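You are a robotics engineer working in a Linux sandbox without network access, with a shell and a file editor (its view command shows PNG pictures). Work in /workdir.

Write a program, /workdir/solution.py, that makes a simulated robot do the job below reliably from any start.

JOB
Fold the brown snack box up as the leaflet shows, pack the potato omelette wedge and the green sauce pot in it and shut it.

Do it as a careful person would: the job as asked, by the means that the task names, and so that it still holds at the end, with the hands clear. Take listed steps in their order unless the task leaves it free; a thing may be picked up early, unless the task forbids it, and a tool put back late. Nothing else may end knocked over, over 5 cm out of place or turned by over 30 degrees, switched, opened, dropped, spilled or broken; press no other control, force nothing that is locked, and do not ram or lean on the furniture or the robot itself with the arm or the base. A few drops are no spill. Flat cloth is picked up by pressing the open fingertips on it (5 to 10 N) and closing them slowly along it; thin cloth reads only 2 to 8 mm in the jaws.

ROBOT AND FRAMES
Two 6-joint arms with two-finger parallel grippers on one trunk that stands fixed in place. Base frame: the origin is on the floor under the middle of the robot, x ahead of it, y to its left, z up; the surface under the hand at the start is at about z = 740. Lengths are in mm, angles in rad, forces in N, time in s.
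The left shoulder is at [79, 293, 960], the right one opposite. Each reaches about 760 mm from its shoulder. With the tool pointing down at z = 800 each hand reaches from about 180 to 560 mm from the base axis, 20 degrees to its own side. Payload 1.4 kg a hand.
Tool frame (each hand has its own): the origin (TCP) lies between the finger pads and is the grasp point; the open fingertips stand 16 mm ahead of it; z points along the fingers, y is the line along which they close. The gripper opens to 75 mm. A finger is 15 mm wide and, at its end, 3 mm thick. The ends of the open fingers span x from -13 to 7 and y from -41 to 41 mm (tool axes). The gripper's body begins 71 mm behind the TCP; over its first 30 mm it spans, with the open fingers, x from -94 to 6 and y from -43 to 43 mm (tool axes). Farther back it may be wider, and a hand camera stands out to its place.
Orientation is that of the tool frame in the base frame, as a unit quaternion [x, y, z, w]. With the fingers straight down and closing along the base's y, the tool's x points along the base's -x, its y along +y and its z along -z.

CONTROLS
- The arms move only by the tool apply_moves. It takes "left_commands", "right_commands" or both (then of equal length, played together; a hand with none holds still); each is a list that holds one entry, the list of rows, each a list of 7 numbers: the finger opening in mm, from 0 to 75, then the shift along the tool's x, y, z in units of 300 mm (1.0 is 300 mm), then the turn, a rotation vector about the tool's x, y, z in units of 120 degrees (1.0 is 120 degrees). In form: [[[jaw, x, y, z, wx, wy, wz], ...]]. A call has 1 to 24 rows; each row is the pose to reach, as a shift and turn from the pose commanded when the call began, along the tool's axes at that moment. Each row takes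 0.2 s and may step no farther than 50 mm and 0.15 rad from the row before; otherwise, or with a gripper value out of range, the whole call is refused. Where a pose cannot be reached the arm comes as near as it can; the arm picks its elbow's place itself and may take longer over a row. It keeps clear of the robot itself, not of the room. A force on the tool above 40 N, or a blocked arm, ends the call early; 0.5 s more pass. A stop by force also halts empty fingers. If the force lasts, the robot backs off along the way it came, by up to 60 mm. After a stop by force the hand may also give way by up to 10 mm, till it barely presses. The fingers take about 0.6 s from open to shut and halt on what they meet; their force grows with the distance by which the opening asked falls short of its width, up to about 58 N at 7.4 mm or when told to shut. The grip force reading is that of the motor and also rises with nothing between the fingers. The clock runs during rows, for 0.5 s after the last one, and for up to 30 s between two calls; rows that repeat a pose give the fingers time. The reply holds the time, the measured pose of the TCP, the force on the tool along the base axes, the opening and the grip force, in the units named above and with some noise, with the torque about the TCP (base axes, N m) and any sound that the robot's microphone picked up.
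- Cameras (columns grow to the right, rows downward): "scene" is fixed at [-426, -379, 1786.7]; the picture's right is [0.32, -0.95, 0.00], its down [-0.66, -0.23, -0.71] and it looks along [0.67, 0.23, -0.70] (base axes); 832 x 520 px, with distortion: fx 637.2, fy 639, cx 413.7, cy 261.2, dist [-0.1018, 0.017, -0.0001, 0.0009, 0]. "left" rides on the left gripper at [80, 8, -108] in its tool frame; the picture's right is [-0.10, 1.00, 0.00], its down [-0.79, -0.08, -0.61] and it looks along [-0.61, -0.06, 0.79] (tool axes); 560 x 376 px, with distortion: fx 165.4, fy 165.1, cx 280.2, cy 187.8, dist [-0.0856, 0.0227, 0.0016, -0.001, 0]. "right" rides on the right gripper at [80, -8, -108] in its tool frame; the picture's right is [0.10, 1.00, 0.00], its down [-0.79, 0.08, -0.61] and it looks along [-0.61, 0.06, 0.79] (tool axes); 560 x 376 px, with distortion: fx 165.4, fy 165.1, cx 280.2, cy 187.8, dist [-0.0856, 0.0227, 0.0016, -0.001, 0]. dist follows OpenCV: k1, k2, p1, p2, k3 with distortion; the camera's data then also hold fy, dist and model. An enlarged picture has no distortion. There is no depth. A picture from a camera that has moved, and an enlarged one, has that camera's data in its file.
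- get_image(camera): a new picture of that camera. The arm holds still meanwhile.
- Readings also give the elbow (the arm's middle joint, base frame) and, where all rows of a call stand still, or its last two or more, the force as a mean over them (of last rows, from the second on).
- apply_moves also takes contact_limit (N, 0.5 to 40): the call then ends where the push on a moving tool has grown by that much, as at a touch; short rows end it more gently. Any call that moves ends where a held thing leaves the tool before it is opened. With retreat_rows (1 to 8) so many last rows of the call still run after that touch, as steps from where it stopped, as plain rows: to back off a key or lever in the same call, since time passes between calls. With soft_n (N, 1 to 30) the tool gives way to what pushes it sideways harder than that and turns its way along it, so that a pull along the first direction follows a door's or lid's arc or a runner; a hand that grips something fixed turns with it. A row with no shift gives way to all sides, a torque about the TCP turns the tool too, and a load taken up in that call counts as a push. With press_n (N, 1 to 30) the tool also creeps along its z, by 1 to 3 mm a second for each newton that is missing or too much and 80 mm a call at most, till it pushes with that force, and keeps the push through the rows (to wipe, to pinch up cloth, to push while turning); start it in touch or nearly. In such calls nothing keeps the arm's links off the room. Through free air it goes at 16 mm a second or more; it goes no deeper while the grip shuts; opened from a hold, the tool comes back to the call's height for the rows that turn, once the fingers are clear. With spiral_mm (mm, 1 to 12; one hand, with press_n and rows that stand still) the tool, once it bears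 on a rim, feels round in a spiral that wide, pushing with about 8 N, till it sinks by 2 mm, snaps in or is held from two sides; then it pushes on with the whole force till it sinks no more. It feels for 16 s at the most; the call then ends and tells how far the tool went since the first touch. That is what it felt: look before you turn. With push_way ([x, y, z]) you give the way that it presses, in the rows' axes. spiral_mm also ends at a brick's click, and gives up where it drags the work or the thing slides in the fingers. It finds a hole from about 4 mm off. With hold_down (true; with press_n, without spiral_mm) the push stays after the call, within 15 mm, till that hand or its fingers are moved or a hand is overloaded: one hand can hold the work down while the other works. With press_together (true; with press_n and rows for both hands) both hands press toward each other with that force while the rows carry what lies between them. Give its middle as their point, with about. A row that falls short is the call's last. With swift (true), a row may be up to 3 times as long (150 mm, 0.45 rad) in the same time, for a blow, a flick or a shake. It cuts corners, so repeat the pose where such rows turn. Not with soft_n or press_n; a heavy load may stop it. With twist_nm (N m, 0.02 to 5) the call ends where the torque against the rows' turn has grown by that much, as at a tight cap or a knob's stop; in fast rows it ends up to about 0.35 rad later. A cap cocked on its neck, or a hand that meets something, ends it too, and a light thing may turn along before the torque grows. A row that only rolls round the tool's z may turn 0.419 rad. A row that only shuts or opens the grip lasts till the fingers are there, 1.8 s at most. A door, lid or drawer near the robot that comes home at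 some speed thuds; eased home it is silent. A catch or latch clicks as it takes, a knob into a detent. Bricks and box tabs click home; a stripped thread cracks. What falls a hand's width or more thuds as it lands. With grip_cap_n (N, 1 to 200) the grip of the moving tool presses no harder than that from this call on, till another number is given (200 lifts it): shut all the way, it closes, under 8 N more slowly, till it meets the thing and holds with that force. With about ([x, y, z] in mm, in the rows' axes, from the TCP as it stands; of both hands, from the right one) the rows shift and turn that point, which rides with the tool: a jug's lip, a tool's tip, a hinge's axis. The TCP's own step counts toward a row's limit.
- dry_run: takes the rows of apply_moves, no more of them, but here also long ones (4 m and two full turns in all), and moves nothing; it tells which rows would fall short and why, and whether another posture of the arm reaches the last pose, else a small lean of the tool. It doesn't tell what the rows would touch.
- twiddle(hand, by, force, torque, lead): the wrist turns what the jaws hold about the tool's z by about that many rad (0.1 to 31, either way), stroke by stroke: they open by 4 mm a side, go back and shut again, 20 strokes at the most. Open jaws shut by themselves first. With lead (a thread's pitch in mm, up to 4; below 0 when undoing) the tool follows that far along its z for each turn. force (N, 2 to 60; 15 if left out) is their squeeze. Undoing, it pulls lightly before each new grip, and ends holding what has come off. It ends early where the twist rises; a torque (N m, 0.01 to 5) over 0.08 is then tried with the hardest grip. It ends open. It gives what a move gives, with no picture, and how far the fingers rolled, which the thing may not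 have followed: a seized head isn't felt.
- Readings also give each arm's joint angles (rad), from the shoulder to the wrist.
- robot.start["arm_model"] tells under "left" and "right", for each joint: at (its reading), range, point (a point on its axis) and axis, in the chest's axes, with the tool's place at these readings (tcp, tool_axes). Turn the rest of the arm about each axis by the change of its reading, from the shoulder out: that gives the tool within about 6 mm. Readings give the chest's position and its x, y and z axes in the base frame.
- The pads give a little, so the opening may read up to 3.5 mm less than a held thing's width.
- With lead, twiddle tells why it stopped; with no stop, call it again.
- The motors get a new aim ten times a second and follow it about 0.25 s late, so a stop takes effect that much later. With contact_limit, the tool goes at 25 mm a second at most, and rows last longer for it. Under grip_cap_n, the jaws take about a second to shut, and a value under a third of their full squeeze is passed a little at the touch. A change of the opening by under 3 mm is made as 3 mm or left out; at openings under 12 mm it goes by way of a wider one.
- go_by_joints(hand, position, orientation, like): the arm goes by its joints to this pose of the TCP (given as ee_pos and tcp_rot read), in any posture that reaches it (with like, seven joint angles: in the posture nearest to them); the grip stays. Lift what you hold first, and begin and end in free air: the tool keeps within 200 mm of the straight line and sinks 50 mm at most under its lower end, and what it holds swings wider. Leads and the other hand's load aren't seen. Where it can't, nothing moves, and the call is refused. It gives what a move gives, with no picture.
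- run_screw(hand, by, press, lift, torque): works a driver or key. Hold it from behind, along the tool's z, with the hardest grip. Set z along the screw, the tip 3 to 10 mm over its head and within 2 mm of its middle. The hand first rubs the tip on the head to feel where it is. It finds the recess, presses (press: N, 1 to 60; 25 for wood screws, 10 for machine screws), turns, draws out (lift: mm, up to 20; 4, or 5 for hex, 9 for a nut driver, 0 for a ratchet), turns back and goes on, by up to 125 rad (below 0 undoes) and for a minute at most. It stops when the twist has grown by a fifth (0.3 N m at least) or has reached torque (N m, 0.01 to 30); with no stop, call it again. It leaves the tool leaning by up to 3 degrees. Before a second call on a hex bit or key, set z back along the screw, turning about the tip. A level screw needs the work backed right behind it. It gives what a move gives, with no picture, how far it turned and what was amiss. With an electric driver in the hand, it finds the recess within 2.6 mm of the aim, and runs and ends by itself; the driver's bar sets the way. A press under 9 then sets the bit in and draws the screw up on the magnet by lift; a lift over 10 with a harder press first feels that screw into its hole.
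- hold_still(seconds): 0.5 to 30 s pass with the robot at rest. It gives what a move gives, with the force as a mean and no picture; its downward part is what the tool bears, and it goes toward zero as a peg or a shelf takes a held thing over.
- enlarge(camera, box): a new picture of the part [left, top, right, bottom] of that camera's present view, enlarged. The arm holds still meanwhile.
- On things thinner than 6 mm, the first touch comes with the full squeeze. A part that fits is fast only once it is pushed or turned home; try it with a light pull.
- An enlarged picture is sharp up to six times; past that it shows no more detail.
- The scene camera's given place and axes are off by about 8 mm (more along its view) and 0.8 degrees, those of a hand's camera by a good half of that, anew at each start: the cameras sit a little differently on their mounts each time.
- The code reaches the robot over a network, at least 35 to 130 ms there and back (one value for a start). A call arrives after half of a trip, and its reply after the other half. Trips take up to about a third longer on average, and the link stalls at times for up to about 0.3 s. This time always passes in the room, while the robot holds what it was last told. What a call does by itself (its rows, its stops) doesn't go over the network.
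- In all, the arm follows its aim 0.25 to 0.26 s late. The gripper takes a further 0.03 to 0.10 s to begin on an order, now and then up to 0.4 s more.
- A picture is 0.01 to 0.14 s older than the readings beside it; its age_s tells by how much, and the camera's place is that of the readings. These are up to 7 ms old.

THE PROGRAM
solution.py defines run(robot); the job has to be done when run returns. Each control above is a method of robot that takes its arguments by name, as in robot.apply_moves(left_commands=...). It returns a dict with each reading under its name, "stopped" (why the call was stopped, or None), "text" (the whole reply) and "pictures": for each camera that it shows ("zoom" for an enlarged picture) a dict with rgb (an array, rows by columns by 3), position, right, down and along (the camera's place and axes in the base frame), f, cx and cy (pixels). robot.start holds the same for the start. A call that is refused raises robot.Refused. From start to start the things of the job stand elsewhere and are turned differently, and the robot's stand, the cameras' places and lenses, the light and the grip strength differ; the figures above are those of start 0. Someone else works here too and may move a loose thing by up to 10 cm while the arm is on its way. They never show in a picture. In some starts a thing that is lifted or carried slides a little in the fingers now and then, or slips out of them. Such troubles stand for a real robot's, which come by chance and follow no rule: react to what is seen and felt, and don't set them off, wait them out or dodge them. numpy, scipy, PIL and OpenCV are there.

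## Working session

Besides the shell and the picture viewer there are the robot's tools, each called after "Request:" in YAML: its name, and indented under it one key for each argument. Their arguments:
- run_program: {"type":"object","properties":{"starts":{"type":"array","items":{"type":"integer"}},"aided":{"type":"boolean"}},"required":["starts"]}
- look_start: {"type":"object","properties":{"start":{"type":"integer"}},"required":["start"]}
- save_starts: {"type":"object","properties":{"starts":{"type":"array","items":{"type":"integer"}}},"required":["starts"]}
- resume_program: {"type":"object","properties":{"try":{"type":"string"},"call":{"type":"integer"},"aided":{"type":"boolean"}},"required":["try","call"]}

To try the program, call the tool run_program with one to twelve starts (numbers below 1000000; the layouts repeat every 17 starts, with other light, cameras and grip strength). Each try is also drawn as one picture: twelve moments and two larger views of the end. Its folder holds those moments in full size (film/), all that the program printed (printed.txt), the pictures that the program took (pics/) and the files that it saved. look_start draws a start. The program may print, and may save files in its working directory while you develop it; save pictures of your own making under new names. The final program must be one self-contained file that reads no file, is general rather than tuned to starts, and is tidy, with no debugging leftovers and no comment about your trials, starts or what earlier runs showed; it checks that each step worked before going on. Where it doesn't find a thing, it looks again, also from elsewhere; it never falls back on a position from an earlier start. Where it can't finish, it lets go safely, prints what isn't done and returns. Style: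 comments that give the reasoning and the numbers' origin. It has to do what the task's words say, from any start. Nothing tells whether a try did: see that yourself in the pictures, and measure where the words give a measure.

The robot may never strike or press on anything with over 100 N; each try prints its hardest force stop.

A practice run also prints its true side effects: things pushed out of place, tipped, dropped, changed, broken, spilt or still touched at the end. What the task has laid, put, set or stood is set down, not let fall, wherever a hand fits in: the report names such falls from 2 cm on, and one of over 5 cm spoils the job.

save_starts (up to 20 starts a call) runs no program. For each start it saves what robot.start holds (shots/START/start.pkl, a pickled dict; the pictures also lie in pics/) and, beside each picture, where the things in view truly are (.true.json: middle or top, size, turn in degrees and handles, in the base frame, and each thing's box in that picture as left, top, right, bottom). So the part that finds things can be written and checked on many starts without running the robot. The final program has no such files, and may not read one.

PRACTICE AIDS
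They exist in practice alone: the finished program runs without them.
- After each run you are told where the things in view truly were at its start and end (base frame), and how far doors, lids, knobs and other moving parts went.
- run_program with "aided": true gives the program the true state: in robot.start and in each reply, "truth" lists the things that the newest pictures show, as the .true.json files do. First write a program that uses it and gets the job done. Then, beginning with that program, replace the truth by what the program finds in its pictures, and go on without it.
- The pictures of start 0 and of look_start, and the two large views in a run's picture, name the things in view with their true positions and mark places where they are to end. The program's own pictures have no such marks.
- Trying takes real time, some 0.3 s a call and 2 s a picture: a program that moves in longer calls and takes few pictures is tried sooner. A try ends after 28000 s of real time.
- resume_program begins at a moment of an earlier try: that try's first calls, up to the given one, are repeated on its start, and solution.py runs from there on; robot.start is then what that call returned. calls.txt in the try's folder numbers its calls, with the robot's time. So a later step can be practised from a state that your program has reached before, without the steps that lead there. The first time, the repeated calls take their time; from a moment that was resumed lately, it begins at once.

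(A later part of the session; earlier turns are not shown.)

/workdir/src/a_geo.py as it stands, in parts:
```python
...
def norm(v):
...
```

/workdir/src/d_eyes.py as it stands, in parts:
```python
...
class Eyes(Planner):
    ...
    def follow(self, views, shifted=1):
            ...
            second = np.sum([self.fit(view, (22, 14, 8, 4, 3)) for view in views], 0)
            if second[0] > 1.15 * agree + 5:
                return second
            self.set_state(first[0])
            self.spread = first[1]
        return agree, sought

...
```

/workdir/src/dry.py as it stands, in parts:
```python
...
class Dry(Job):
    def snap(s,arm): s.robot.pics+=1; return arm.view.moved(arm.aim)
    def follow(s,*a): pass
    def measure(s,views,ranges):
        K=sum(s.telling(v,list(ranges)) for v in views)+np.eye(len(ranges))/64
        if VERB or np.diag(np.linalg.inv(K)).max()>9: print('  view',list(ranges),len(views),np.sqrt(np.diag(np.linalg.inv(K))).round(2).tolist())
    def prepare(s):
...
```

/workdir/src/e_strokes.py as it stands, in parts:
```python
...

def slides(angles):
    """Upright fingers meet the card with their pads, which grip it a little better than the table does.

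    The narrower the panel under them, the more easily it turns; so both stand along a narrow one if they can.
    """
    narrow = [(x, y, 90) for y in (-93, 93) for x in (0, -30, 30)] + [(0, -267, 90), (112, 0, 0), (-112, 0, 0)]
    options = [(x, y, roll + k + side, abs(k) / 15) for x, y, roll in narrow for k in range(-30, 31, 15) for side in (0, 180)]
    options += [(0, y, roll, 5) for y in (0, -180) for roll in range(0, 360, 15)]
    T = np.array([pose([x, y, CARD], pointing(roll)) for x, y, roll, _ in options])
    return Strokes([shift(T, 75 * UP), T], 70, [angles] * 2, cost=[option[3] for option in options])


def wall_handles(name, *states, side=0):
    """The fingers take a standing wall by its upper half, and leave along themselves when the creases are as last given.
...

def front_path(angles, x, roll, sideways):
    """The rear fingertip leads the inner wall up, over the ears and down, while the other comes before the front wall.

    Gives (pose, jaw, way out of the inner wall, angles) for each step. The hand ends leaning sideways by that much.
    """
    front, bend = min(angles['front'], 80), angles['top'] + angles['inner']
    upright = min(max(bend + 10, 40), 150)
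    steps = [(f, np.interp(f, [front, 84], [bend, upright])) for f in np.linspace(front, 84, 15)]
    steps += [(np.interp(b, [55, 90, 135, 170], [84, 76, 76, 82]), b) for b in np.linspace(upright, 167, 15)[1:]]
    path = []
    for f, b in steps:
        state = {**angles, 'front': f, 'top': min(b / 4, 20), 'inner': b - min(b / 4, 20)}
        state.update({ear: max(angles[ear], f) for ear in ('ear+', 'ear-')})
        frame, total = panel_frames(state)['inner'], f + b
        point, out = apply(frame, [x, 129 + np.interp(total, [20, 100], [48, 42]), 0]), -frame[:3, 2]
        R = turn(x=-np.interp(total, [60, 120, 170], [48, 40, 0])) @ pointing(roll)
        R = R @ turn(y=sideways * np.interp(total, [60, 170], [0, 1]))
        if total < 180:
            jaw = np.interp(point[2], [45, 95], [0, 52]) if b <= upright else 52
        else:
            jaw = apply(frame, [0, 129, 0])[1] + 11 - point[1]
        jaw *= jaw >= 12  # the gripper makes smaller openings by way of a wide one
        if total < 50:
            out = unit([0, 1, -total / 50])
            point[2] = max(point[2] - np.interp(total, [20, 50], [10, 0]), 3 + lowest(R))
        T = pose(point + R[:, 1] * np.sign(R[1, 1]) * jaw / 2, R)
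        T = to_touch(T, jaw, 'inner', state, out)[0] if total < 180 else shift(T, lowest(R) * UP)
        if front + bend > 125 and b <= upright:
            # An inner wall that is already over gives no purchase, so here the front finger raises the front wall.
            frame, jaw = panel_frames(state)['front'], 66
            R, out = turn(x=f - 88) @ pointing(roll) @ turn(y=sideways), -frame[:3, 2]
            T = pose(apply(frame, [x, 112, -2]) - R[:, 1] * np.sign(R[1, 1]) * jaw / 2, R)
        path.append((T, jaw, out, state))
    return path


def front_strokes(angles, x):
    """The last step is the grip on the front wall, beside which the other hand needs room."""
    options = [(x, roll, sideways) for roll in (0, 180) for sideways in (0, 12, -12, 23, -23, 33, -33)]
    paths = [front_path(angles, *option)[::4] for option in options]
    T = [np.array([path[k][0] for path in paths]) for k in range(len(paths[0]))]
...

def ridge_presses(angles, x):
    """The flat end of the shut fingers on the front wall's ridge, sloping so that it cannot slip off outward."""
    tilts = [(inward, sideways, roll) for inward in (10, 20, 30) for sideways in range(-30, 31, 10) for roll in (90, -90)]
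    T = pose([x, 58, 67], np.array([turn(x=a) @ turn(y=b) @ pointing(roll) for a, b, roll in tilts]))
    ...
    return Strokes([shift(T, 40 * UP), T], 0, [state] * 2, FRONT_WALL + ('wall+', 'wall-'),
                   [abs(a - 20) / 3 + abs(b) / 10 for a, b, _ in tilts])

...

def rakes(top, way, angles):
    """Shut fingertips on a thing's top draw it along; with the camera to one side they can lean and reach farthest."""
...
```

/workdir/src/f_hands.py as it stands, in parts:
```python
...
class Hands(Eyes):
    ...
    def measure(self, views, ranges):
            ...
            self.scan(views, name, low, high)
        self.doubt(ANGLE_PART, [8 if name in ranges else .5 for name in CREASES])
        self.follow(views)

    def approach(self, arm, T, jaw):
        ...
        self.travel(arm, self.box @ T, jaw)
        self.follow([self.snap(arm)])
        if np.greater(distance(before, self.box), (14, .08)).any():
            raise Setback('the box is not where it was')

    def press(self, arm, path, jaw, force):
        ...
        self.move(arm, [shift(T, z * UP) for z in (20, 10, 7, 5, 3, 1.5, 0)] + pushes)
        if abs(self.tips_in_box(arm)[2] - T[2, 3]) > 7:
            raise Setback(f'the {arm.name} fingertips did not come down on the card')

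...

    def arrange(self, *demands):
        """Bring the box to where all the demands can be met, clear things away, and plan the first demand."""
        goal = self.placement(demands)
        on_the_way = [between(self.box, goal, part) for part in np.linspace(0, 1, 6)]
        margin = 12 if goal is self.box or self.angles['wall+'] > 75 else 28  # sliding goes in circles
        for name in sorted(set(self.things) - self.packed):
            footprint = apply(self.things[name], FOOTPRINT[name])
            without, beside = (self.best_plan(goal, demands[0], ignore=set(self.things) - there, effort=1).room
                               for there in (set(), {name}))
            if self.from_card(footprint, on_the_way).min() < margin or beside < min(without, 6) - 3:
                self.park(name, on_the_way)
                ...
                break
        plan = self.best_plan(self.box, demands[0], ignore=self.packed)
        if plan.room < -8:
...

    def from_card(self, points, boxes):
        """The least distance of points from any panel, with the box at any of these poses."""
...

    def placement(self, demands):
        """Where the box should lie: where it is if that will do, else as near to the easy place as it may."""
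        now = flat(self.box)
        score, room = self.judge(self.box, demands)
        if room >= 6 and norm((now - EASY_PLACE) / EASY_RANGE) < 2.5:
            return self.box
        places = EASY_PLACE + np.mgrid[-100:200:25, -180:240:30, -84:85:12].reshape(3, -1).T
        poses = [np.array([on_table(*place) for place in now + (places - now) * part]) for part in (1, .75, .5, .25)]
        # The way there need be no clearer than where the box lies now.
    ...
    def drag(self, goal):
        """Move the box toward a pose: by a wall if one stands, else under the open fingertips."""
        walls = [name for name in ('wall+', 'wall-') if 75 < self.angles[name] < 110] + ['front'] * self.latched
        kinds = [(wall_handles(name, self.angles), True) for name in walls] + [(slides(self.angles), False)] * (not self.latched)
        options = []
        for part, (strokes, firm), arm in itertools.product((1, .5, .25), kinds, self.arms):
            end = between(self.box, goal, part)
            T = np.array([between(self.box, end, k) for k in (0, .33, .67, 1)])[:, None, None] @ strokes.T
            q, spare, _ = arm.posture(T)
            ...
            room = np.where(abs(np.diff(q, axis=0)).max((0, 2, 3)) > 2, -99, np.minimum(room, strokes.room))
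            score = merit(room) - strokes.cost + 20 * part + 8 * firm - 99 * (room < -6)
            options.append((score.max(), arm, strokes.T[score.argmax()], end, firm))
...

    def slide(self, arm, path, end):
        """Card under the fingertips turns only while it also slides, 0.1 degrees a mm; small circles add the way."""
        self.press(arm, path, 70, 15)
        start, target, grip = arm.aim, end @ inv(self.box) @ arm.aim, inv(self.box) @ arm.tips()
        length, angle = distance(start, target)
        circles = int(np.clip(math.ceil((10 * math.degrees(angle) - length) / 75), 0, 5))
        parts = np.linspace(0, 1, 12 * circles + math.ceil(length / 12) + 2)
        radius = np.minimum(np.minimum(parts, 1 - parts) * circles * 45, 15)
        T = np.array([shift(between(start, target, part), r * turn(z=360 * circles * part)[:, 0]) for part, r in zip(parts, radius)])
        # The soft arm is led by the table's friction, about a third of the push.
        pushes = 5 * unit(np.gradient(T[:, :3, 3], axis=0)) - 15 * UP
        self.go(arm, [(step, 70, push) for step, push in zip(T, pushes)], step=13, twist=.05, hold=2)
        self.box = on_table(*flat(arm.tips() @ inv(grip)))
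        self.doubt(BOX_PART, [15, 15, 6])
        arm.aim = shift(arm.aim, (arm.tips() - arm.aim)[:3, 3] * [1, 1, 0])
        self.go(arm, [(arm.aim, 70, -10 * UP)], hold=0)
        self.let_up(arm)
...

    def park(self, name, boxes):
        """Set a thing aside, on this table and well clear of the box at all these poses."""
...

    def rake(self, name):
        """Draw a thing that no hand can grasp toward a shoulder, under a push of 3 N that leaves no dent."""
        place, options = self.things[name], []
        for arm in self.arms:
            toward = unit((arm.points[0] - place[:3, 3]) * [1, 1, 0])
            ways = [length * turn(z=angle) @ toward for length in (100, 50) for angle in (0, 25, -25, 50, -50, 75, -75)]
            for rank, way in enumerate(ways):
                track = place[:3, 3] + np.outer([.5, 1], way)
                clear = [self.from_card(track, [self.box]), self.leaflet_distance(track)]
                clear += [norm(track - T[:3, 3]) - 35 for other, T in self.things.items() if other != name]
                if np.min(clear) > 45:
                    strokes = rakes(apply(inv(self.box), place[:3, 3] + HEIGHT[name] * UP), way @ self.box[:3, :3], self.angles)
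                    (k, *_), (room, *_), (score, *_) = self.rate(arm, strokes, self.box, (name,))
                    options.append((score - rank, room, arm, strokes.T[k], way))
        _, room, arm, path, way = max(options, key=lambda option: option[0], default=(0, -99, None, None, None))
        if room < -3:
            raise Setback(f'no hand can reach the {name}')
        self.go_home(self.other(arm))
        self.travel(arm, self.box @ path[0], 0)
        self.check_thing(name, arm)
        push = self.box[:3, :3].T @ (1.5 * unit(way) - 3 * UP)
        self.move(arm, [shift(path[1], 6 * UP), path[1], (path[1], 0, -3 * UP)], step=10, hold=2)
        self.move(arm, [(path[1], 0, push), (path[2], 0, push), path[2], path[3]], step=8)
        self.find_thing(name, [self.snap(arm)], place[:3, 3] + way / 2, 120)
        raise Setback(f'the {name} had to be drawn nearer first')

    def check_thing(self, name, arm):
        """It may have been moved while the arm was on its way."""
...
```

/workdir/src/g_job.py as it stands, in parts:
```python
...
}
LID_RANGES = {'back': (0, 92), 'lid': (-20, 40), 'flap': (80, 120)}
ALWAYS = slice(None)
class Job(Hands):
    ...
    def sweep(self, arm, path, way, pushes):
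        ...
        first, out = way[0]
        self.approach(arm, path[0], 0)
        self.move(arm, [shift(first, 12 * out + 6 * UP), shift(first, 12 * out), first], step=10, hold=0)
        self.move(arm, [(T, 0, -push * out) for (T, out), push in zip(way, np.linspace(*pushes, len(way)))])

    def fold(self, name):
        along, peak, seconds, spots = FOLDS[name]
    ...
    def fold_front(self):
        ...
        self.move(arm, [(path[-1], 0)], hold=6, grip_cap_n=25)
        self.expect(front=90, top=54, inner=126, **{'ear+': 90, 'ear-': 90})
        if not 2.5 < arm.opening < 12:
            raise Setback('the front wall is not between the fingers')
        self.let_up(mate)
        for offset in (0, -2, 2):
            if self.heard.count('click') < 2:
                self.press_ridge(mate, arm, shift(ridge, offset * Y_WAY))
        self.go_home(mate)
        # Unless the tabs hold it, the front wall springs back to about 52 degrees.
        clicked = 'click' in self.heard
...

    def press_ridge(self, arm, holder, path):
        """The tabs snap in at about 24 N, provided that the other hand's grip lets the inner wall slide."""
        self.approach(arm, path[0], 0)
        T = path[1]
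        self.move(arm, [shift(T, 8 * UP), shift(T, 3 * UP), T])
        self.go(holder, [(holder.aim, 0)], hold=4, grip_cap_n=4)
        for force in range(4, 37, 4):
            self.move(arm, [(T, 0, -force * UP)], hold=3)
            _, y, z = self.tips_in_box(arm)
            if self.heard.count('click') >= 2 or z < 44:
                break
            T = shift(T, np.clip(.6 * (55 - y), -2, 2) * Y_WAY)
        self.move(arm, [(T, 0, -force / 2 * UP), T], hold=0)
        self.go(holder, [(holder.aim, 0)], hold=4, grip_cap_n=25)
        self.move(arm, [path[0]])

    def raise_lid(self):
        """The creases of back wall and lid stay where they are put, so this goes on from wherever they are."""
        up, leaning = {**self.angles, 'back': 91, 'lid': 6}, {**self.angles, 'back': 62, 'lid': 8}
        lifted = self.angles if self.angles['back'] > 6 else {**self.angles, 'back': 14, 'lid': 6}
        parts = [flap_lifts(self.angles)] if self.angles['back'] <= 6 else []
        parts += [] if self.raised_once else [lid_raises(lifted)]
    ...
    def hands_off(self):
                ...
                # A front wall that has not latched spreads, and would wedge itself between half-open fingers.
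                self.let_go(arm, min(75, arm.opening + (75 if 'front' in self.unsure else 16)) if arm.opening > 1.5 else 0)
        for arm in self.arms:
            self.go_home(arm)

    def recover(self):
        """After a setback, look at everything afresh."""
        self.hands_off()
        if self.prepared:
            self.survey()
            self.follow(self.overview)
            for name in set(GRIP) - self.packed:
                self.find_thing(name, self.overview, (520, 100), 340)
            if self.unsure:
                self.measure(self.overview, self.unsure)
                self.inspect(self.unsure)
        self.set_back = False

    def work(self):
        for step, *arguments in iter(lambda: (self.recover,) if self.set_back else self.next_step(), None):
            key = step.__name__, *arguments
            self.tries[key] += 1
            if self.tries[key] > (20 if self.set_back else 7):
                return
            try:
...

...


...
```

```bash
cd /workdir/src; cp -r . ../src_bak11; cat > t.py <<'E'
from ed import *
# --- slides, rakes, front path
cut('e_strokes.py','def slides(angles):','def wall_handles','''def slides(angles):
    """Upright fingers meet the card with their pads, which grip it a little better than the table does.

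    The wider the panel under them, the less the blank turns on its way.
    """
    spots = [(0, 0, 0), (0, -180, 2), (35, 0, 3), (-35, 0, 3), (0, -93, 6), (0, 93, 6), (112, 0, 8), (-112, 0, 8)]
    T = np.array([pose([x, y, CARD], pointing(roll)) for x, y, _ in spots for roll in range(0, 360, 15)])
    cost = np.repeat([cost for *_, cost in spots], 24)
    on_card = np.min([panel_distance(name, np.eye(4), hand_points(COARSE[[0, 4]], T, 90)) for name in NAMES], 0).max(1) < 5
    return Strokes([shift(T[on_card], 75 * UP), T[on_card]], 70, [angles] * 2, cost=cost[on_card])


''')
s=open('e_strokes.py').read(); s=s[:s.index('def rakes(')]+'''def rakes(name, place, way, angles):
    """Shut fingertips dip 7 mm behind a thing and draw it along; with the camera to one side they lean and reach farthest."""
    line = place[:3, 3] - np.outer(np.arange(60), unit(way))
    depth = footprint_distance(name, place, line)
    edge, leans = np.argmax(depth > 0), np.array([25, 36, 46, 52, 57, 61] * 2)
    R = np.array([turn(z=math.degrees(math.atan2(-way[1], -way[0]))) @ turn(y=-a) @ pointing(90 if k < 6 else -90) for k, a in enumerate(leans)])
    T = above(line[edge] - np.outer(7 * np.tan(rad(leans)) + 3, unit(way)), R, HEIGHT[name] - 7)
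    # A side that is met at a slant lets the thing slip away sideways.
    slant = 1 - (depth[edge + 5] - depth[edge]) / 5
    return Strokes([shift(T, 50 * UP), T, shift(T, way), shift(T, way + 50 * UP)], 0, [angles] * 4, cost=.1 * leans + 40 * slant)
'''
open('e_strokes.py','w').write(s)
cut('e_strokes.py','def front_path(','def ridge_presses','''def front_path(angles, x, roll, sideways):
    """The rear fingertip leads the inner wall up, over the ears and down, while the other comes before the front wall.

    Gives three poses that lead in, and (pose, jaw, way out of the card, angles) for each step of the stroke.
    The hand ends leaning sideways by that much.
    """
    front, bend = min(angles['front'], 80), angles['top'] + angles['inner']
    over = front + bend > 125
    upright = np.clip(bend + 10, 122 if over else 40, 150)
    steps = [(f, np.interp(f, [front, 84], [bend, upright])) for f in np.linspace(front, 84, 15)]
    steps += [(np.interp(b, [55, 90, 135, 170], [84, 76, 76, 82]), b) for b in np.linspace(upright, 167, 15)[1:]]
    path = []
    for f, b in steps:
        state = {**angles, 'front': f, 'top': min(b / 4, 20), 'inner': b - min(b / 4, 20)}
        state.update({ear: max(angles[ear], f) for ear in ('ear+', 'ear-')})
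        frame, total = panel_frames(state)['inner'], f + b
        point, out = apply(frame, [x, 129 + np.interp(total, [20, 100], [48, 42]), 0]), -frame[:3, 2]
        R = turn(x=-np.interp(total, [60, 120, 170], [48, 40, 0])) @ pointing(roll)
        R = R @ turn(y=sideways * np.interp(total, [60, 170], [0, 1]))
        if total < 180:
            jaw = np.interp(point[2], [45, 95], [0, 52]) if b <= upright else 52
        else:
            jaw = apply(frame, [0, 129, 0])[1] + 11 - point[1]
        jaw *= jaw >= 12  # the gripper makes smaller openings by way of a wide one
        if total < 50:
            out = unit([0, 1, -total / 50])
            point[2] = max(point[2] - np.interp(total, [20, 50], [10, 0]), 3 + lowest(R))
        T = pose(point + R[:, 1] * np.sign(R[1, 1]) * jaw / 2, R)
        T = to_touch(T, jaw, 'inner', state, out)[0] if total < 180 else shift(T, lowest(R) * UP)
        path.append((T, jaw, out, state))
    if not over:
        return [shift(path[0][0], [0, 25, z]) for z in (60, 6, 0)], path
    # An inner wall that is over already gives no purchase, so the fingers come astride both walls and swing up with them.
    T, jaw, _, end = path[15]
    for k, (*_, state) in enumerate(path[:15]):
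        swing = about([0, 62, 0], rad(state['front'] - end['front']) * X_WAY)
        path[k] = swing @ T, jaw, swing[:3, 1], state
    return [path[0][0] @ pose(-back * UP) for back in (60, 25, 10)], path


def front_strokes(angles, x):
    """The last step is the grip on the front wall, beside which the other hand needs room."""
    options = [(x, roll, sideways) for roll in (0, 180) for sideways in (0, 12, -12, 23, -23, 33, -33)]
    entries, paths = zip(*(front_path(angles, *option) for option in options))
    T = [np.array([path[k][0] for path in paths]) for k in range(0, len(paths[0]), 4)]
    _, jaws, _, states = zip(*paths[0][::4])
    grip = T[-1].copy()
    grip[:, 1, 3] = 59.5
    return Strokes([np.array(entries)[:, 0], *T, grip], [jaws[0], *jaws, 6], [angles, *states, states[-1]], FRONT_WALL,
                   [abs(sideways) / 8 for *_, sideways in options], options)


''')
ed('e_strokes.py','for inward in (10, 20, 30) for sideways','for inward in (12, 19, 26) for sideways','[abs(a - 20) / 3 + abs(b) / 10','[abs(a - 19) / 2 + abs(b) / 10')
# --- hands
ed('f_hands.py','''        if abs(self.tips_in_box(arm)[2] - T[2, 3]) > 7:
''','''        # Under this push the arm bends, so that its readings put the fingertips up to 8 mm too low.
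        if not -14 < self.tips_in_box(arm)[2] - T[2, 3] < 7:
''','''        self.follow([self.snap(arm)])
        if np.greater(distance(before, self.box), (14, .08)).any():
            raise Setback('the box is not where it was')
''','''        agree, sought = self.follow([self.snap(arm)])
        if np.greater(distance(before, self.box), (14, .08)).any() or agree < .3 * sought - 10:
            raise Setback('the box is not where it was')
''')
cut('f_hands.py','    def arrange(self','        plan = self.best_plan(self.box, demands[0], ignore=self.packed)','''    def arrange(self, *demands):
        """Bring the box to where all the demands can be met, clear things away, and plan the first demand."""
        for moves in range(5):
            goal = self.placement(demands, content=moves > 0 or not self.handles())
            stays = goal is self.box
            self.clear_way(goal, demands[0], 12 if stays or self.handles() else 28)  # a sliding blank may turn a little
            if stays:
                break
            self.drag(goal)
''')
ed('f_hands.py','''    def from_card(self''','''    def clear_way(self, goal, demand, margin):
        """Park the things that the box would meet on its way to the goal, or the hands when it is there."""
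        on_the_way = [between(self.box, goal, part) for part in np.linspace(0, 1, 6)]
        for name in sorted(set(self.things) - self.packed):
            footprint = apply(self.things[name], FOOTPRINT[name])
            without, beside = (self.best_plan(goal, demand, ignore=set(self.things) - there, effort=1).room
                               for there in (set(), {name}))
            if self.from_card(footprint, on_the_way).min() < margin or beside < min(without, 6) - 3:
                self.park(name, on_the_way)

    def handles(self):
        """The walls by which the box can be towed."""
        return [name for name in ('wall+', 'wall-') if 75 < self.angles[name] < 110] + ['front'] * self.latched

    def from_card(self''','''    def placement(self, demands):
        """Where the box should lie: where it is if that will do, else as near to the easy place as it may."""
''','''    def placement(self, demands, content):
        """Where the box should lie: where it is if that will do, else as near to the easy place as it may."""
''','''if room >= 6 and norm((now - EASY_PLACE) / EASY_RANGE) < 2.5:''','''if room >= 6 and (content or norm((now - EASY_PLACE) / EASY_RANGE) < 2.5):''',
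'''        places = EASY_PLACE + np.mgrid[-100:200:25, -180:240:30, -84:85:12].reshape(3, -1).T
''','''        # With no wall to hold it by, the blank can be shifted but not turned.
        yaws = EASY_PLACE[2] + np.arange(-84, 85, 12) if self.handles() else now[2:]
        places = np.array([(*(EASY_PLACE[:2] + (x, y)), yaw) for x in range(-100, 200, 25) for y in range(-180, 240, 30) for yaw in yaws])
''','''        walls = [name for name in ('wall+', 'wall-') if 75 < self.angles[name] < 110] + ['front'] * self.latched
        kinds = [(wall_handles(name, self.angles), True) for name in walls] + [(slides(self.angles), False)] * (not self.latched)
''','''        kinds = [(wall_handles(name, self.angles), True) for name in self.handles()]
        kinds += [(slides(self.angles), False)] * (not self.latched)
''','''            end = between(self.box, goal, part)
''','''            end = between(self.box, goal if firm else pose(goal[:3, 3], self.box[:3, :3]), part)
''','''score = merit(room) - strokes.cost + 20 * part + 8 * firm - 99 * (room < -6)''','''score = merit(room) - strokes.cost + 20 * part + 25 * firm - 99 * (room < -6)''')
cut('f_hands.py','    def slide(self','    def park(self','''    def slide(self, arm, path, end):
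        self.press(arm, path, 70, 15)
        way, grip = end[:3, 3] - self.box[:3, 3], inv(self.box) @ arm.tips()
        # The soft arm is led by the table's friction, about a third of the push.
        push = 5 * unit(way) - 15 * UP
        self.go(arm, [(arm.aim, 70, push), (shift(arm.aim, way), 70, push)], step=10, hold=2)
        self.box = on_table(*flat(arm.tips() @ inv(grip)))
        self.doubt(BOX_PART, [15, 15, 6])
        arm.aim = shift(arm.aim, (arm.tips() - arm.aim)[:3, 3] * [1, 1, 0])
        self.go(arm, [(arm.aim, 70, -10 * UP)], hold=0)
        self.let_up(arm)
        near = self.snap(arm)
        self.travel(arm, self.raised(arm, *OVERLOOKS[1]), 75)
        self.follow([near, self.snap(arm)])

''')
cut('f_hands.py','    def rake(self','    def check_thing','''    def rake(self, name):
        """Draw a thing that no hand can grasp toward a shoulder."""
        place, options = self.things[name], []
        for arm, length, angle in itertools.product(self.arms, (70, 35), range(-60, 61, 15)):
            way = length * turn(z=angle) @ unit((arm.points[0] - place[:3, 3]) * [1, 1, 0])
            track = place[:3, 3] + np.outer([.5, 1], way)
            clear = [self.from_card(track, [self.box]), self.leaflet_distance(track)]
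            clear += [norm(track - T[:3, 3]) - 35 for other, T in self.things.items() if other != name]
            if np.min(clear) > 45:
                strokes = rakes(name, inv(self.box) @ place, way @ self.box[:3, :3], self.angles)
                (k, *_), (room, *_), (score, *_) = self.rate(arm, strokes, self.box, (name,))
                options.append((score + .2 * length * cosd(angle), room, arm, strokes.T[k], way))
        _, room, arm, path, way = max(options, key=lambda option: option[0], default=(0, -99, None, None, None))
        if room < -5:
            raise Setback(f'no hand can reach the {name}')
        self.go_home(self.other(arm))
        self.travel(arm, self.box @ path[0], 0)
        self.check_thing(name, arm)
        path = shift(self.box @ path, self.things[name][:3, 3] - place[:3, 3])
        # A push of 1 N keeps the fingers down behind it, and leaves no dent.
        push = .7 * unit(way) - UP
        self.go(arm, [shift(path[1], 15 * UP), path[1], (path[1], 0, push), (path[2], 0, push), path[2], path[3]], step=8)
        self.find_thing(name, [self.snap(arm)], place[:3, 3] + way / 2, 120)
        raise Setback(f'the {name} had to be drawn nearer first')

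''')
# --- eyes
ed('d_eyes.py','''            if second[0] > 1.15 * agree + 5:
                return second
            self.set_state(first[0])
            self.spread = first[1]
''','''            if second[0] > max(1.15 * agree + 5, .5 * second[1]):
                return second
            # A fit that most edges gainsay would only spoil what is known of the arms.
            x, self.spread = first if agree > .35 * sought else before
            self.set_state(x)
''')
ed('f_hands.py','''        self.doubt(ANGLE_PART, [8 if name in ranges else .5 for name in CREASES])
        self.follow(views)
''','''        self.doubt(ANGLE_PART, [8 if name in ranges else .5 for name in CREASES])
        return self.follow(views)
''')
# --- job
ed('g_job.py','''        self.approach(arm, path[0], 0)
        way = front_path(self.angles, *plan.tag)
        self.unsure = {'front': (0, 100), 'inner': (0, 130)}
        self.move(arm, [shift(way[0][0], [0, 25, 6]), shift(way[0][0], [0, 25, 0]), way[0][0]], step=10, hold=0)
''','''        entry, way = front_path(self.angles, *plan.tag)
        self.approach(arm, entry[0], way[0][1])
        self.unsure = {'front': (0, 100), 'inner': (0, 130)}
        self.move(arm, [*entry[1:], way[0][0]], step=10, hold=0)
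''','''        self.expect(front=90, top=54, inner=126, **{'ear+': 90, 'ear-': 90})
        if not 2.5 < arm.opening < 12:
            raise Setback('the front wall is not between the fingers')
        self.let_up(mate)
        for offset in (0, -2, 2):
            if self.heard.count('click') < 2:
                self.press_ridge(mate, arm, shift(ridge, offset * Y_WAY))
''','''        if not 2.5 < arm.opening < 12:
            raise Setback('the front wall is not between the fingers')
        self.expect(front=90, top=54, inner=126, **{'ear+': 90, 'ear-': 90})
        self.let_up(mate)
        for offset in (0, 1.5, -1.5, 3):
            if self.heard.count('click') < 2:
                self.press_ridge(mate, arm, shift(ridge, offset * Y_WAY))
''')
cut('g_job.py','    def press_ridge','    def raise_lid','''    def press_ridge(self, arm, holder, path):
        """The tabs snap in at about 24 N, provided that the other hand's grip lets the inner wall slide."""
        self.approach(arm, path[0], 0)
        T, across = path[1], path[1, 1, 3]
        self.move(arm, [shift(T, 8 * UP), shift(T, 3 * UP), T])
        self.go(holder, [(holder.aim, 0)], hold=4, grip_cap_n=4)
        # Should the fingertips slip off and strike the box's floor, the grip still holds and the press can be repeated.
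        with contextlib.suppress(Setback):
            for force in range(4, 37, 4):
                self.move(arm, [(T, 0, -force * UP)], hold=3)
                # The ridge gives way inward; the readings follow that, and the arm's bending, by 1 mm for every 8 N.
                _, y, z = self.tips_in_box(arm)
                lag = across - 1 - force / 8 - y
                if self.heard.count('click') >= 2 or z < 46 or lag > 4:
                    break
                T = shift(T, np.clip(.6 * lag, -2, 2) * Y_WAY)
            self.move(arm, [(T, 0, -force / 2 * UP), T], hold=0)
        self.go(holder, [(holder.aim, 0)], hold=4, grip_cap_n=25)
        self.go(arm, [shift(arm.aim, 45 * UP)])

''')
ed('g_job.py','''                self.let_go(arm, min(75, arm.opening + (75 if 'front' in self.unsure else 16)) if arm.opening > 1.5 else 0)
''','''                self.let_go(arm, min(75, arm.opening + (75 if 'front' in self.unsure and arm.opening > 2.5 else 16)))
''')
cut('g_job.py','    def recover(self','    def work(self','''    def recover(self):
        """After a setback, look at everything afresh."""
        self.hands_off()
        if self.prepared:
            self.survey()
            agree, sought = self.measure(self.overview, self.unsure) if self.unsure else self.follow(self.overview)
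            if agree < .7 * sought:
                self.find_box_anew()
            for name in set(GRIP) - self.packed:
                self.find_thing(name, self.overview, (520, 100), 340)
            if self.unsure:
                self.inspect(self.unsure)
            self.latched = self.latched and self.angles['front'] > 78
        self.set_back = False

    def find_box_anew(self):
        """Search the whole table for the box, and try all the creases that are free to move."""
        ranges = {name: span for name, span in RANGES.items() if not self.latched or name in LID_RANGES}
        before, fits = (self.state(), self.spread), []
        for box in self.box, match(self.overview, by_colour(like_card), box_pattern(self.angles), (400, -80), 320, 8, range(0, 360, 5))[0]:
            self.set_state(before[0])
            self.box, self.spread = box, before[1].copy()
            self.doubt(BOX_PART, [15, 15, 5])
            self.follow(self.overview)
            fits.append((*self.measure(self.overview, ranges), self.state(), self.spread))
        agree, sought, x, spread = max(fits, key=lambda fit: fit[0])
        x, self.spread = (x, spread) if agree > .5 * sought else before
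        self.set_state(x)
        if agree <= .5 * sought:
            self.tries['recover',] += 6
            raise Setback('the box is not to be made out')

''')
ed('g_job.py','''LID_RANGES = {''','''RANGES = {'wall+': (0, 110), 'wall-': (0, 110), 'front': (0, 100), 'inner': (0, 130), 'back': (0, 94), 'lid': (-20, 96),
          'ear+': (-40, 110), 'ear-': (-40, 110), 'flap': (0, 120)}
LID_RANGES = {''')
ed('dry.py',"    def measure(s,views,ranges):","    def measure(s,views,ranges):\n        s.mm(views,ranges); return 1,1\n    def mm(s,views,ranges):","def follow(s,*a): pass","def follow(s,*a): return 1,1")
ed('x_aid.py',"super().measure(views,ranges); s.ranges=None","r=super().measure(views,ranges); s.ranges=None; return r")
E
python t.py; export OMP_NUM_THREADS=1; (timeout 560 python dry.py 0 2 4 6 8 10 12 14 16 > /tmp/d1.txt 2>&1 &) ; timeout 560 python dry.py 1 3 5 7 9 11 13 15 > /tmp/d2.txt 2>&1; sleep 20; cat /tmp/d1.txt /tmp/d2.txt | cut -c1-330
```

```text
Traceback (most recent call last):
  File "/workdir/src/dry.py", line 51, in <module>
    try: G.work(); end=G.not_done() or 'OK'
         ~~~~~~^^
  File "g_job.py", line 404, in work
    step(*arguments)
    ~~~~^^^^^^^^^^^^
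  File "g_job.py", line 240, in pack
    return self.park(name, [self.box])
           ~~~~~~~~~^^^^^^^^^^^^^^^^^^
  File "/workdir/src/dry.py", line 43, in park
    def park(s,name,b): super().park(name,b); s.log.append(f'P{name[0]}'+str(flat(s.things[name])[:2].round().astype(int).tolist()).replace(' ',''))
                        ~~~~~~~~~~~~^^^^^^^^
  File "f_hands.py", line 289, in park
    self.rake(name)
    ~~~~~~~~~^^^^^^
  File "/workdir/src/dry.py", line 39, in rake
    def rake(s,name): s.log.append('rake'+name[0]); super().rake(name)
                                                    ~~~~~~~~~~~~^^^^^^
  File "f_hands.py", line 300, in rake
    strokes = rakes(name, inv(self.box) @ place, way @ self.box[:3, :3], self.angles)
  File "e_strokes.py", line 325, in rakes
    T = above(line[edge] - np.outer(7 * np.tan(rad(leans)) + 3, unit(way)), R, HEIGHT[name] - 7)
                                               ~~~^^^^^^^
TypeError: only length-1 arrays can be converted to Python scalars
0 ERR [400. -16. -41.] calls 206 pics 59 sim 599 cpu 20 
    pot:L15 Pp[580,232] lifter:L8 liftl+:R15 foldl+:R18 t D[394,-63,-20] liftl-:R15 t D[394,-63,-32] foldl-:L16 earr+:L17 earr-:L17 t D[319,-63,-32] front:L8 t D[394,-63,-20] liftap:R15 foldap:R20 t D[419,-33,-20] raise_lid:L10 pot:L28 rakew
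2 OK [ 467. -155.    8.] calls 317 pics 92 sim 923 cpu 40 
    pot:L0 Pp[448,244] D[444,-183,8] lifter:R13 D[444,-243,8] liftl+:R6 pot:L44 Pp[688,256] wedge:L44 Pw[676,160] D[444,147,8] foldl+:L-0 t D[450,109,-5] t D[469,-3,-44] liftl-:L10 t D[494,-33,-44] foldl-:L14 t D[444,-3,-8] earr+:L21 t D[494,-33,-8] earr-:L17 t D[444,-212,-8] front:L13(14s) liftap:R15 t D[444,-93,-8] foldap:R20 
4 OK [ 395. -249.  -48.] calls 265 pics 77 sim 765 cpu 26 
    lifter:R13 pot:L0 Pp[544,208] wedge:R44 Pw[472,184] D[394,-93,-48] liftl+:R15 foldl+:R18 liftl-:R15 foldl-:L16 t D[394,-63,-20] earr+:L19 earr-:L17 t D[319,-63,-32] front:L3 t D[394,-63,-20] liftap:R15 foldap:R17 t D[419,-33,-20] raise_lid:L10 pot:L15 wedge:L36 lower_lid:L21 tuck_flap:L48 press_lid:R22
Traceback (most recent call last):
  File "/workdir/src/dry.py", line 51, in <module>
    try: G.work(); end=G.not_done() or 'OK'
         ~~~~~~^^
  File "g_job.py", line 404, in work
    step(*arguments)
    ~~~~^^^^^^^^^^^^
  File "g_job.py", line 240, in pack
    return self.park(name, [self.box])
           ~~~~~~~~~^^^^^^^^^^^^^^^^^^
  File "/workdir/src/dry.py", line 43, in park
    def park(s,name,b): super().park(name,b); s.log.append(f'P{name[0]}'+str(flat(s.things[name])[:2].round().astype(int).tolist()).replace(' ',''))
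                        ~~~~~~~~~~~~^^^^^^^^
  File "f_hands.py", line 289, in park
    self.rake(name)
    ~~~~~~~~~^^^^^^
  File "/workdir/src/dry.py", line 39, in rake
    def rake(s,name): s.log.append('rake'+name[0]); super().rake(name)
                                                    ~~~~~~~~~~~~^^^^^^
  File "f_hands.py", line 300, in rake
    strokes = rakes(name, inv(self.box) @ place, way @ self.box[:3, :3], self.angles)
  File "e_strokes.py", line 325, in rakes
    T = above(line[edge] - np.outer(7 * np.tan(rad(leans)) + 3, unit(way)), R, HEIGHT[name] - 7)
                                               ~~~^^^^^^^
TypeError: only length-1 arrays can be converted to Python scalars
  view ['wall-', 'ear-'] 2 [0.47, 4.07]
6 ERR [ 429. -130.  -12.] calls 212 pics 60 sim 628 cpu 23 
    D[369,-153,-12] lifter:R13 liftl+:R15 foldl+:R22 liftl-:R15 t D[419,-93,-20] foldl-:L19 earr+:L17 earr-:L17 t D[319,-122,-32] front:L7 t D[394,-63,-20] liftap:R15 foldap:R17 t D[419,-33,-20] raise_lid:L10 pot:R50 Pp[532,124] pot:L15 rakew
  view ['wall-', 'ear-'] 2 [0.53, 3.33]
8 OK [ 434. -108.   -3.] calls 292 pics 84 sim 848 cpu 39 
    pot:L0 Pp[544,280] wedge:L15 Pw[436,280] D[394,-3,-3] lifter:L13 D[394,-123,-3] liftl+:R15 foldl+:R18 t D[444,-93,-32] liftl-:R6 t D[444,-63,-44] foldl-:L9 t D[418,-63,-20] earr+:L17 t D[444,-63,-8] earr-:L13 t D[419,-123,4] front:L13(16s) liftap:R15 foldap:R10 t D[419,-93,-20] raise_lid:L10 pot:L15 wedge:L28 lower_lid:L16 t
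10 OK [ 412. -144.  -29.] calls 245 pics 71 sim 726 cpu 26 
    lifter:R12 liftl+:R15 foldl+:R18 liftl-:R15 pot:L0 Pp[532,208] t D[394,-63,-32] foldl-:L16 earr+:L17 earr-:L17 t D[319,-63,-32] front:L8 t D[394,-63,-20] liftap:R15 foldap:R17 t D[419,-33,-20] raise_lid:L10 pot:L15 wedge:L50 lower_lid:L21 tuck_flap:L48 press_lid:R22
12 OK [ 258. -148.  -79.] calls 247 pics 73 sim 728 cpu 25 
    lifter:R13 liftl+:R11 foldl+:R16 pot:L0 Pp[496,220] t D[394,-63,-20] liftl-:R15 t D[394,-63,-32] foldl-:L16 earr+:L17 earr-:L17 t D[319,-63,-32] front:L8 t D[394,-63,-20] liftap:R15 foldap:R20 t D[419,-33,-20] raise_lid:L10 pot:L15 wedge:L36 lower_lid:L21 tuck_flap:L48 press_lid:R22
1 OK [ 303. -105.  -69.] calls 261 pics 76 sim 757 cpu 25 
    pot:L0 Pp[544,208] lifter:R13 liftl+:R15 foldl+:R16 wedge:L44 Pw[640,124] t D[394,-63,-20] liftl-:R15 t D[394,-63,-32] foldl-:L16 earr+:L17 earr-:L17 t D[319,-63,-32] front:L8 t D[394,-63,-20] liftap:R15 foldap:R19 t D[419,-33,-20] raise_lid:L10 pot:L15 wedge:L36 lower_lid:L21 tuck_flap:L48 press_lid:R22
3 OK [342. -60. -61.] calls 266 pics 77 sim 774 cpu 25 
    pot:L0 Pp[508,220] wedge:L44 Pw[628,172] D[344,-123,-61] lifter:R13 liftl+:R15 foldl+:R24 liftl-:R15 foldl-:L13 t D[393,-63,-20] earr+:L21 earr-:L17 t D[319,-63,-32] front:L8 t D[394,-63,-20] liftap:R15 foldap:R20 t D[419,-33,-20] raise_lid:L10 pot:L15 wedge:L36 lower_lid:L21 tuck_flap:L48 press_lid:R22
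  view ['wall-', 'ear-'] 2 [0.47, 4.07]
5 OK [ 437. -143.  -75.] calls 254 pics 74 sim 768 cpu 23 
    D[344,-93,-75] lifter:R13 liftl+:R15 D[419,-63,-75] foldl+:R24 t D[418,-93,-20] liftl-:R15 foldl-:L18 earr+:L17 earr-:L17 t D[319,-122,-32] front:L7 t D[394,-63,-20] liftap:R15 foldap:R19 t D[419,-33,-20] raise_lid:L10 pot:L36 wedge:R50 lower_lid:L21 tuck_flap:L48 press_lid:R22
7 OK [ 391. -200.  -18.] calls 244 pics 69 sim 730 cpu 37 
    lifter:R13 liftl+:R15 foldl+:R17 pot:L0 Pp[364,256] t D[419,-63,-20] liftl-:R15 foldl-:L17 earr+:L17 earr-:L17 t D[419,-123,4] front:L5(16s) liftap:R15 foldap:R10 t D[419,-93,-20] raise_lid:L10 pot:L15 wedge:L36 lower_lid:L16 tuck_flap:L35 press_lid:R24
9 OK [ 355. -132.  -10.] calls 257 pics 74 sim 751 cpu 26 
    lifter:R13 liftl+:R15 foldl+:R14 liftl-:R8 t D[394,-63,-32] foldl-:L16 earr+:L17 earr-:L17 pot:L0 Pp[508,220] t D[319,-63,-32] front:L8 t D[394,-63,-20] liftap:R15 foldap:R19 t D[419,-33,-20] raise_lid:L10 pot:L15 wedge:R44 Pw[448,160] wedge:L28 lower_lid:L21 tuck_flap:L48 press_lid:R22
11 OK [ 346. -170.  -29.] calls 253 pics 71 sim 748 cpu 25 
    pot:L0 Pp[532,208] lifter:R13 liftl+:R15 foldl+:R17 liftl-:R15 t D[394,-63,-32] foldl-:L16 earr+:L10 earr-:L17 t D[319,-63,-32] front:L8 t D[394,-63,-20] liftap:R15 foldap:R13 t D[419,-33,-20] raise_lid:L10 pot:L15 wedge:R36 lower_lid:L21 tuck_flap:L48 press_lid:R22
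13 OK [331. -86. -44.] calls 249 pics 73 sim 724 cpu 24 
    lifter:R5 liftl+:R15 foldl+:R15 wedge:L28 Pw[544,208] t D[394,-63,-20] liftl-:R15 t D[394,-63,-32] foldl-:L16 earr+:L17 earr-:L17 t D[319,-63,-32] front:L8 t D[394,-63,-20] liftap:R15 foldap:R13 t D[419,-33,-20] raise_lid:L10 pot:L50 wedge:L28 lower_lid:L21 tuck_flap:L48 press_lid:R22
15 OK [386. -56. -26.] calls 231 pics 68 sim 689 cpu 23 
    lifter:L13 liftl+:R15 foldl+:R16 liftl-:R15 t D[394,-63,-32] foldl-:L16 earr+:L17 earr-:L17 t D[319,-63,-32] front:L4 t D[394,-63,-20] liftap:R15 foldap:R19 t D[419,-33,-20] raise_lid:L10 pot:R36 wedge:L44 lower_lid:L21 tuck_flap:L48 press_lid:R22
```

```bash
cd /workdir/src; sed -i 's/7 \* np.tan(rad(leans)) + 3/7 * np.tan(np.radians(leans)) + 3/' e_strokes.py; export OMP_NUM_THREADS=1; cat > t.py <<'E'
from dry import *
import dry
for k,yaw in ((2,8),(8,-3),(8,12)):
    r=Fake(k); G=r.g=dry.G=Dry(r); G.k=k; G.prepare(); A=G.angles; D={}
    D['li']=[(pinches('inner',A,2.3),)]
    for n in ('wall+','wall-'):
        along,peak,_,spots=FOLDS[n]; a={**A,n:12,'inner':16}
        D['l'+n[-1]]=[(pinches(n,A,2.3),)]; D['f'+n[-1]]=[(folds(n,a,along,peak),(holds(spots,[a]+[{**a,n:q} for q in(90,peak)]),ALWAYS))]
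    print(k,yaw,flat(G.box).round(),'leaf',flat(G.leaflet).round(),'edge',G.edge)
    xs=range(340,560,25)
    print('     ',*[f'{n:>{4*len(xs)}}' for n in D])
    for y in range(60,-270,-40):
        row=[]
        for n,d in D.items():
            row.append(''.join(f'{min(max(G.judge(on_table(x,y,yaw),[d])[1],-30),20):4.0f}' if G.box_fits(on_table(x,y,yaw))>-3 else '   .' for x in xs))
        print(f'{y:5}',*row,sep='|')
E
python t.py
```

```text
2 8 [ 467. -155.    8.] leaf [ 802. -144.  -98.] edge (array([1., 0.]), np.float64(362.84825493302384))
                                        li                                   l+                                   f+                                   l-                                   f-
   60|   .   .   .   .  13  12 -17 -30 -30|   .   .   .   . -11 -22 -30 -30 -30|   .   .   .   . -13 -27 -30 -30 -30|   .   .   .   . -30 -30 -25  -5 -30|   .   .   .   . -30 -30 -17   8  17
   20|   .   .   .   .   1 -27 -30 -30 -30|   .   .   .   . -27 -30 -30 -30 -30|   .   .   .   . -20 -30 -30 -30 -30|   .   .   .   . -30 -30 -23 -19 -30|   .   .   .   . -30 -30 -17   8  20
  -20|   .   .   .   . -30 -30 -30 -30 -30|   .   .   .   . -30 -30 -30 -30 -30|   .   .   .   . -28 -30 -30 -30 -30|   .   .   .   . -30 -30 -23   2 -30|   .   .   .   . -30 -30 -17   8  20
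  -60|   .   .   .   . -30 -30 -30 -30 -30|   .   .   .   . -27 -30 -30 -30 -30|   .   .   .   . -30 -30 -30 -30 -30|   .   .   .   . -30 -30 -23   2  -5|   .   .   .   . -30 -30 -17   8  15
 -100|   .   .   .   . -18 -28 -30 -30 -30|   .   .   .   . -20 -30 -30 -30 -30|   .   .   .   . -30 -30 -30 -30 -30|   .   .   .   . -30 -30 -23   2  10|   .   .   .   . -30 -30 -17   8  17
 -140|   .   .   .   .  13  -3 -22 -30 -30|   .   .   .   . -10 -29 -30 -30 -30|   .   .   .   . -30 -30 -30 -30 -30|   .   .   .   . -30 -30 -23   1  17|   .   .   .   . -30 -30 -17   8  20
 -180|   .   .   .   .  13  13   1 -20 -30|   .   .   .   .   1 -23 -30 -30 -30|   .   .   .   . -30 -30 -30 -30 -30|   .   .   .   . -30 -30 -23   2  19|   .   .   .   . -30 -30 -17   7  19
 -220|   .   .   .   .  13  13  13   0 -22|   .   .   .   .   7 -21 -30 -30 -30|   .   .   .   . -23 -30 -30 -30 -30|   .   .   .   . -30 -30 -23   2  19|   .   .   .   . -30 -30 -18   4  11
 -260|   .   .   .   .  13  13  13  13  -5|   .   .   .   .  11 -20 -30 -30 -30|   .   .   .   . -18 -30 -30 -30 -30|   .   .   .   . -30 -30 -23   2  19|   .   .   .   . -30 -30 -17   1  -3
8 -3 [ 434. -108.   -3.] leaf [ 690. -340. -101.] edge (array([1., 0.]), np.float64(317.68694309667757))
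                                        li                                   l+                                   f+                                   l-                                   f-
   60|   .   .  13  13  13  13   6 -30 -30|   .   .  15   4 -20 -30 -30 -30 -30|   .   .   9  -9 -30 -30 -30 -30 -30|   .   . -30 -30 -30  -6  19   9   5|   .   . -30 -30 -26  -1  20  15  19
   20|   .   .  13  13  13  -5 -30 -30 -30|   .   .  -0 -20 -30 -30 -30 -30 -30|   .   .  10 -14 -30 -30 -30 -30 -30|   .   . -30 -30 -30  -6  -3 -10 -17|   .   . -30 -30 -26  -1  15  20  20
  -20|   .   .  13   3 -26 -30 -30 -30 -30|   .   . -20 -15 -22 -30 -30 -30 -30|   .   .  17  -3 -17 -30 -30 -30 -30|   .   . -30 -30 -30  -8  -2 -26 -30|   .   . -30 -30 -26  -1  19  15  20
  -60|   .   . -22 -30 -30 -30 -30 -30 -30|   .   .  -2   1 -20 -30 -30 -30 -30|   .   .  17  14 -11 -30 -30 -30 -30|   .   . -30 -30 -30  -6  16  -5 -14|   .   . -30 -30 -26  -1  19  20  16
 -100|   .   .   4 -19 -30 -30 -30 -30 -30|   .   .  15  15   3 -21 -30 -30 -30|   .   .  17  16  -7 -30 -30 -30 -30|   .   . -30 -30 -30  -6  17  19   5|   .   . -30 -30 -26  -1  18  20  20
 -140|   .   .  13  12 -19 -26 -30 -30 -30|   .   .  15  15  11 -20 -30 -30 -30|   .   .  17  16  -6 -30 -30 -30 -30|   .   . -30 -30 -30  -6  16  16  19|   .   . -30 -30 -26  -1  17  20  20
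 -180|   .   .  13  13  13  -4 -24 -30 -30|   .   .  15  15  12 -20 -30 -30 -30|   .   .  15  16  -8 -30 -30 -30 -30|   .   . -30 -30 -30  -6  17  17  19|   .   . -30 -30 -26  -1  20  20  20
 -220|   .   .  13  13  13  13  -5 -26 -30|   .   .  15  15  15 -20 -30 -30 -30|   .   .  16  11 -14 -30 -30 -30 -30|   .   . -30 -30 -30  -6  17  17  19|   .   . -30 -30 -26  -1  18  19  19
 -260|   .   .  13  13  13  13  12 -17   .|   .   .  15  15  15 -20 -30 -30   .|   .   .  16  10 -15 -30 -30 -30   .|   .   . -30 -30 -30  -6  17  17   .|   .   . -30 -30 -26  -1   5   8   .
8 12 [ 434. -108.   -3.] leaf [ 690. -340. -101.] edge (array([1., 0.]), np.float64(317.68694309667757))
                                        li                                   l+                                   f+                                   l-                                   f-
   60|   .   .   .  13  13   5 -25 -30 -30|   .   .   . -19 -25 -21 -30 -30 -30|   .   .   .  12  -0 -24 -30 -30 -30|   .   .   . -30 -25   0  15  -4 -30|   .   .   . -30 -19   6  19  15  19
   20|   .   .   .  13  -5 -30 -30 -30 -30|   .   .   . -30 -30 -30 -30 -30 -30|   .   .   .  17  -5 -30 -30 -30 -30|   .   .   . -30 -25   0   8 -30 -30|   .   .   . -30 -19   5  20  20  20
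  -20|   .   .   . -19 -30 -30 -30 -30 -30|   .   .   . -26 -30 -30 -30 -30 -30|   .   .   .  11 -11 -30 -30 -30 -30|   .   .   . -30 -25   0  19   1 -30|   .   .   . -30 -19   5  20  20  20
  -60|   .   .   . -18 -30 -30 -30 -30 -30|   .   .   . -21 -30 -30 -30 -30 -30|   .   .   .   5 -19 -30 -30 -30 -30|   .   .   . -30 -25   0  19  18 -13|   .   .   . -30 -19   5  20  20  20
 -100|   .   .   .  13  -2 -20 -30 -30 -30|   .   .   .   3 -20 -30 -30 -30 -30|   .   .   .  -7 -30 -30 -30 -30 -30|   .   .   . -30 -25   0  19  19   4|   .   .   . -30 -19   5  20  20  17
 -140|   .   .   .  13  13   6 -17 -30 -30|   .   .   .  12 -20 -30 -30 -30 -30|   .   .   . -20 -30 -30 -30 -30 -30|   .   .   . -30 -25   0  17  19  14|   .   .   . -30 -19   5  18  20  20
 -180|   .   .   .  13  13  13  10 -16   .|   .   .   .  15  -2 -26 -30 -30   .|   .   .   .  -9 -30 -30 -30 -30   .|   .   .   . -30 -25   0  17  19   .|   .   .   . -30 -19   5  15  18   .
 -220|   .   .   .  13  13  13  13  10   .|   .   .   .  15   6 -20 -30 -30   .|   .   .   .   0 -24 -30 -30 -30   .|   .   .   . -30 -25   0  17  19   .|   .   .   . -30 -20   6  18  18   .
 -260|   .   .   .  13  13  13  13  13   .|   .   .   .  15  13 -21 -30 -30   .|   .   .   .   6 -18 -30 -30 -30   .|   .   .   . -30 -25   0  17  17   .|   .   .   . -30 -19   6  11  -2   .
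```

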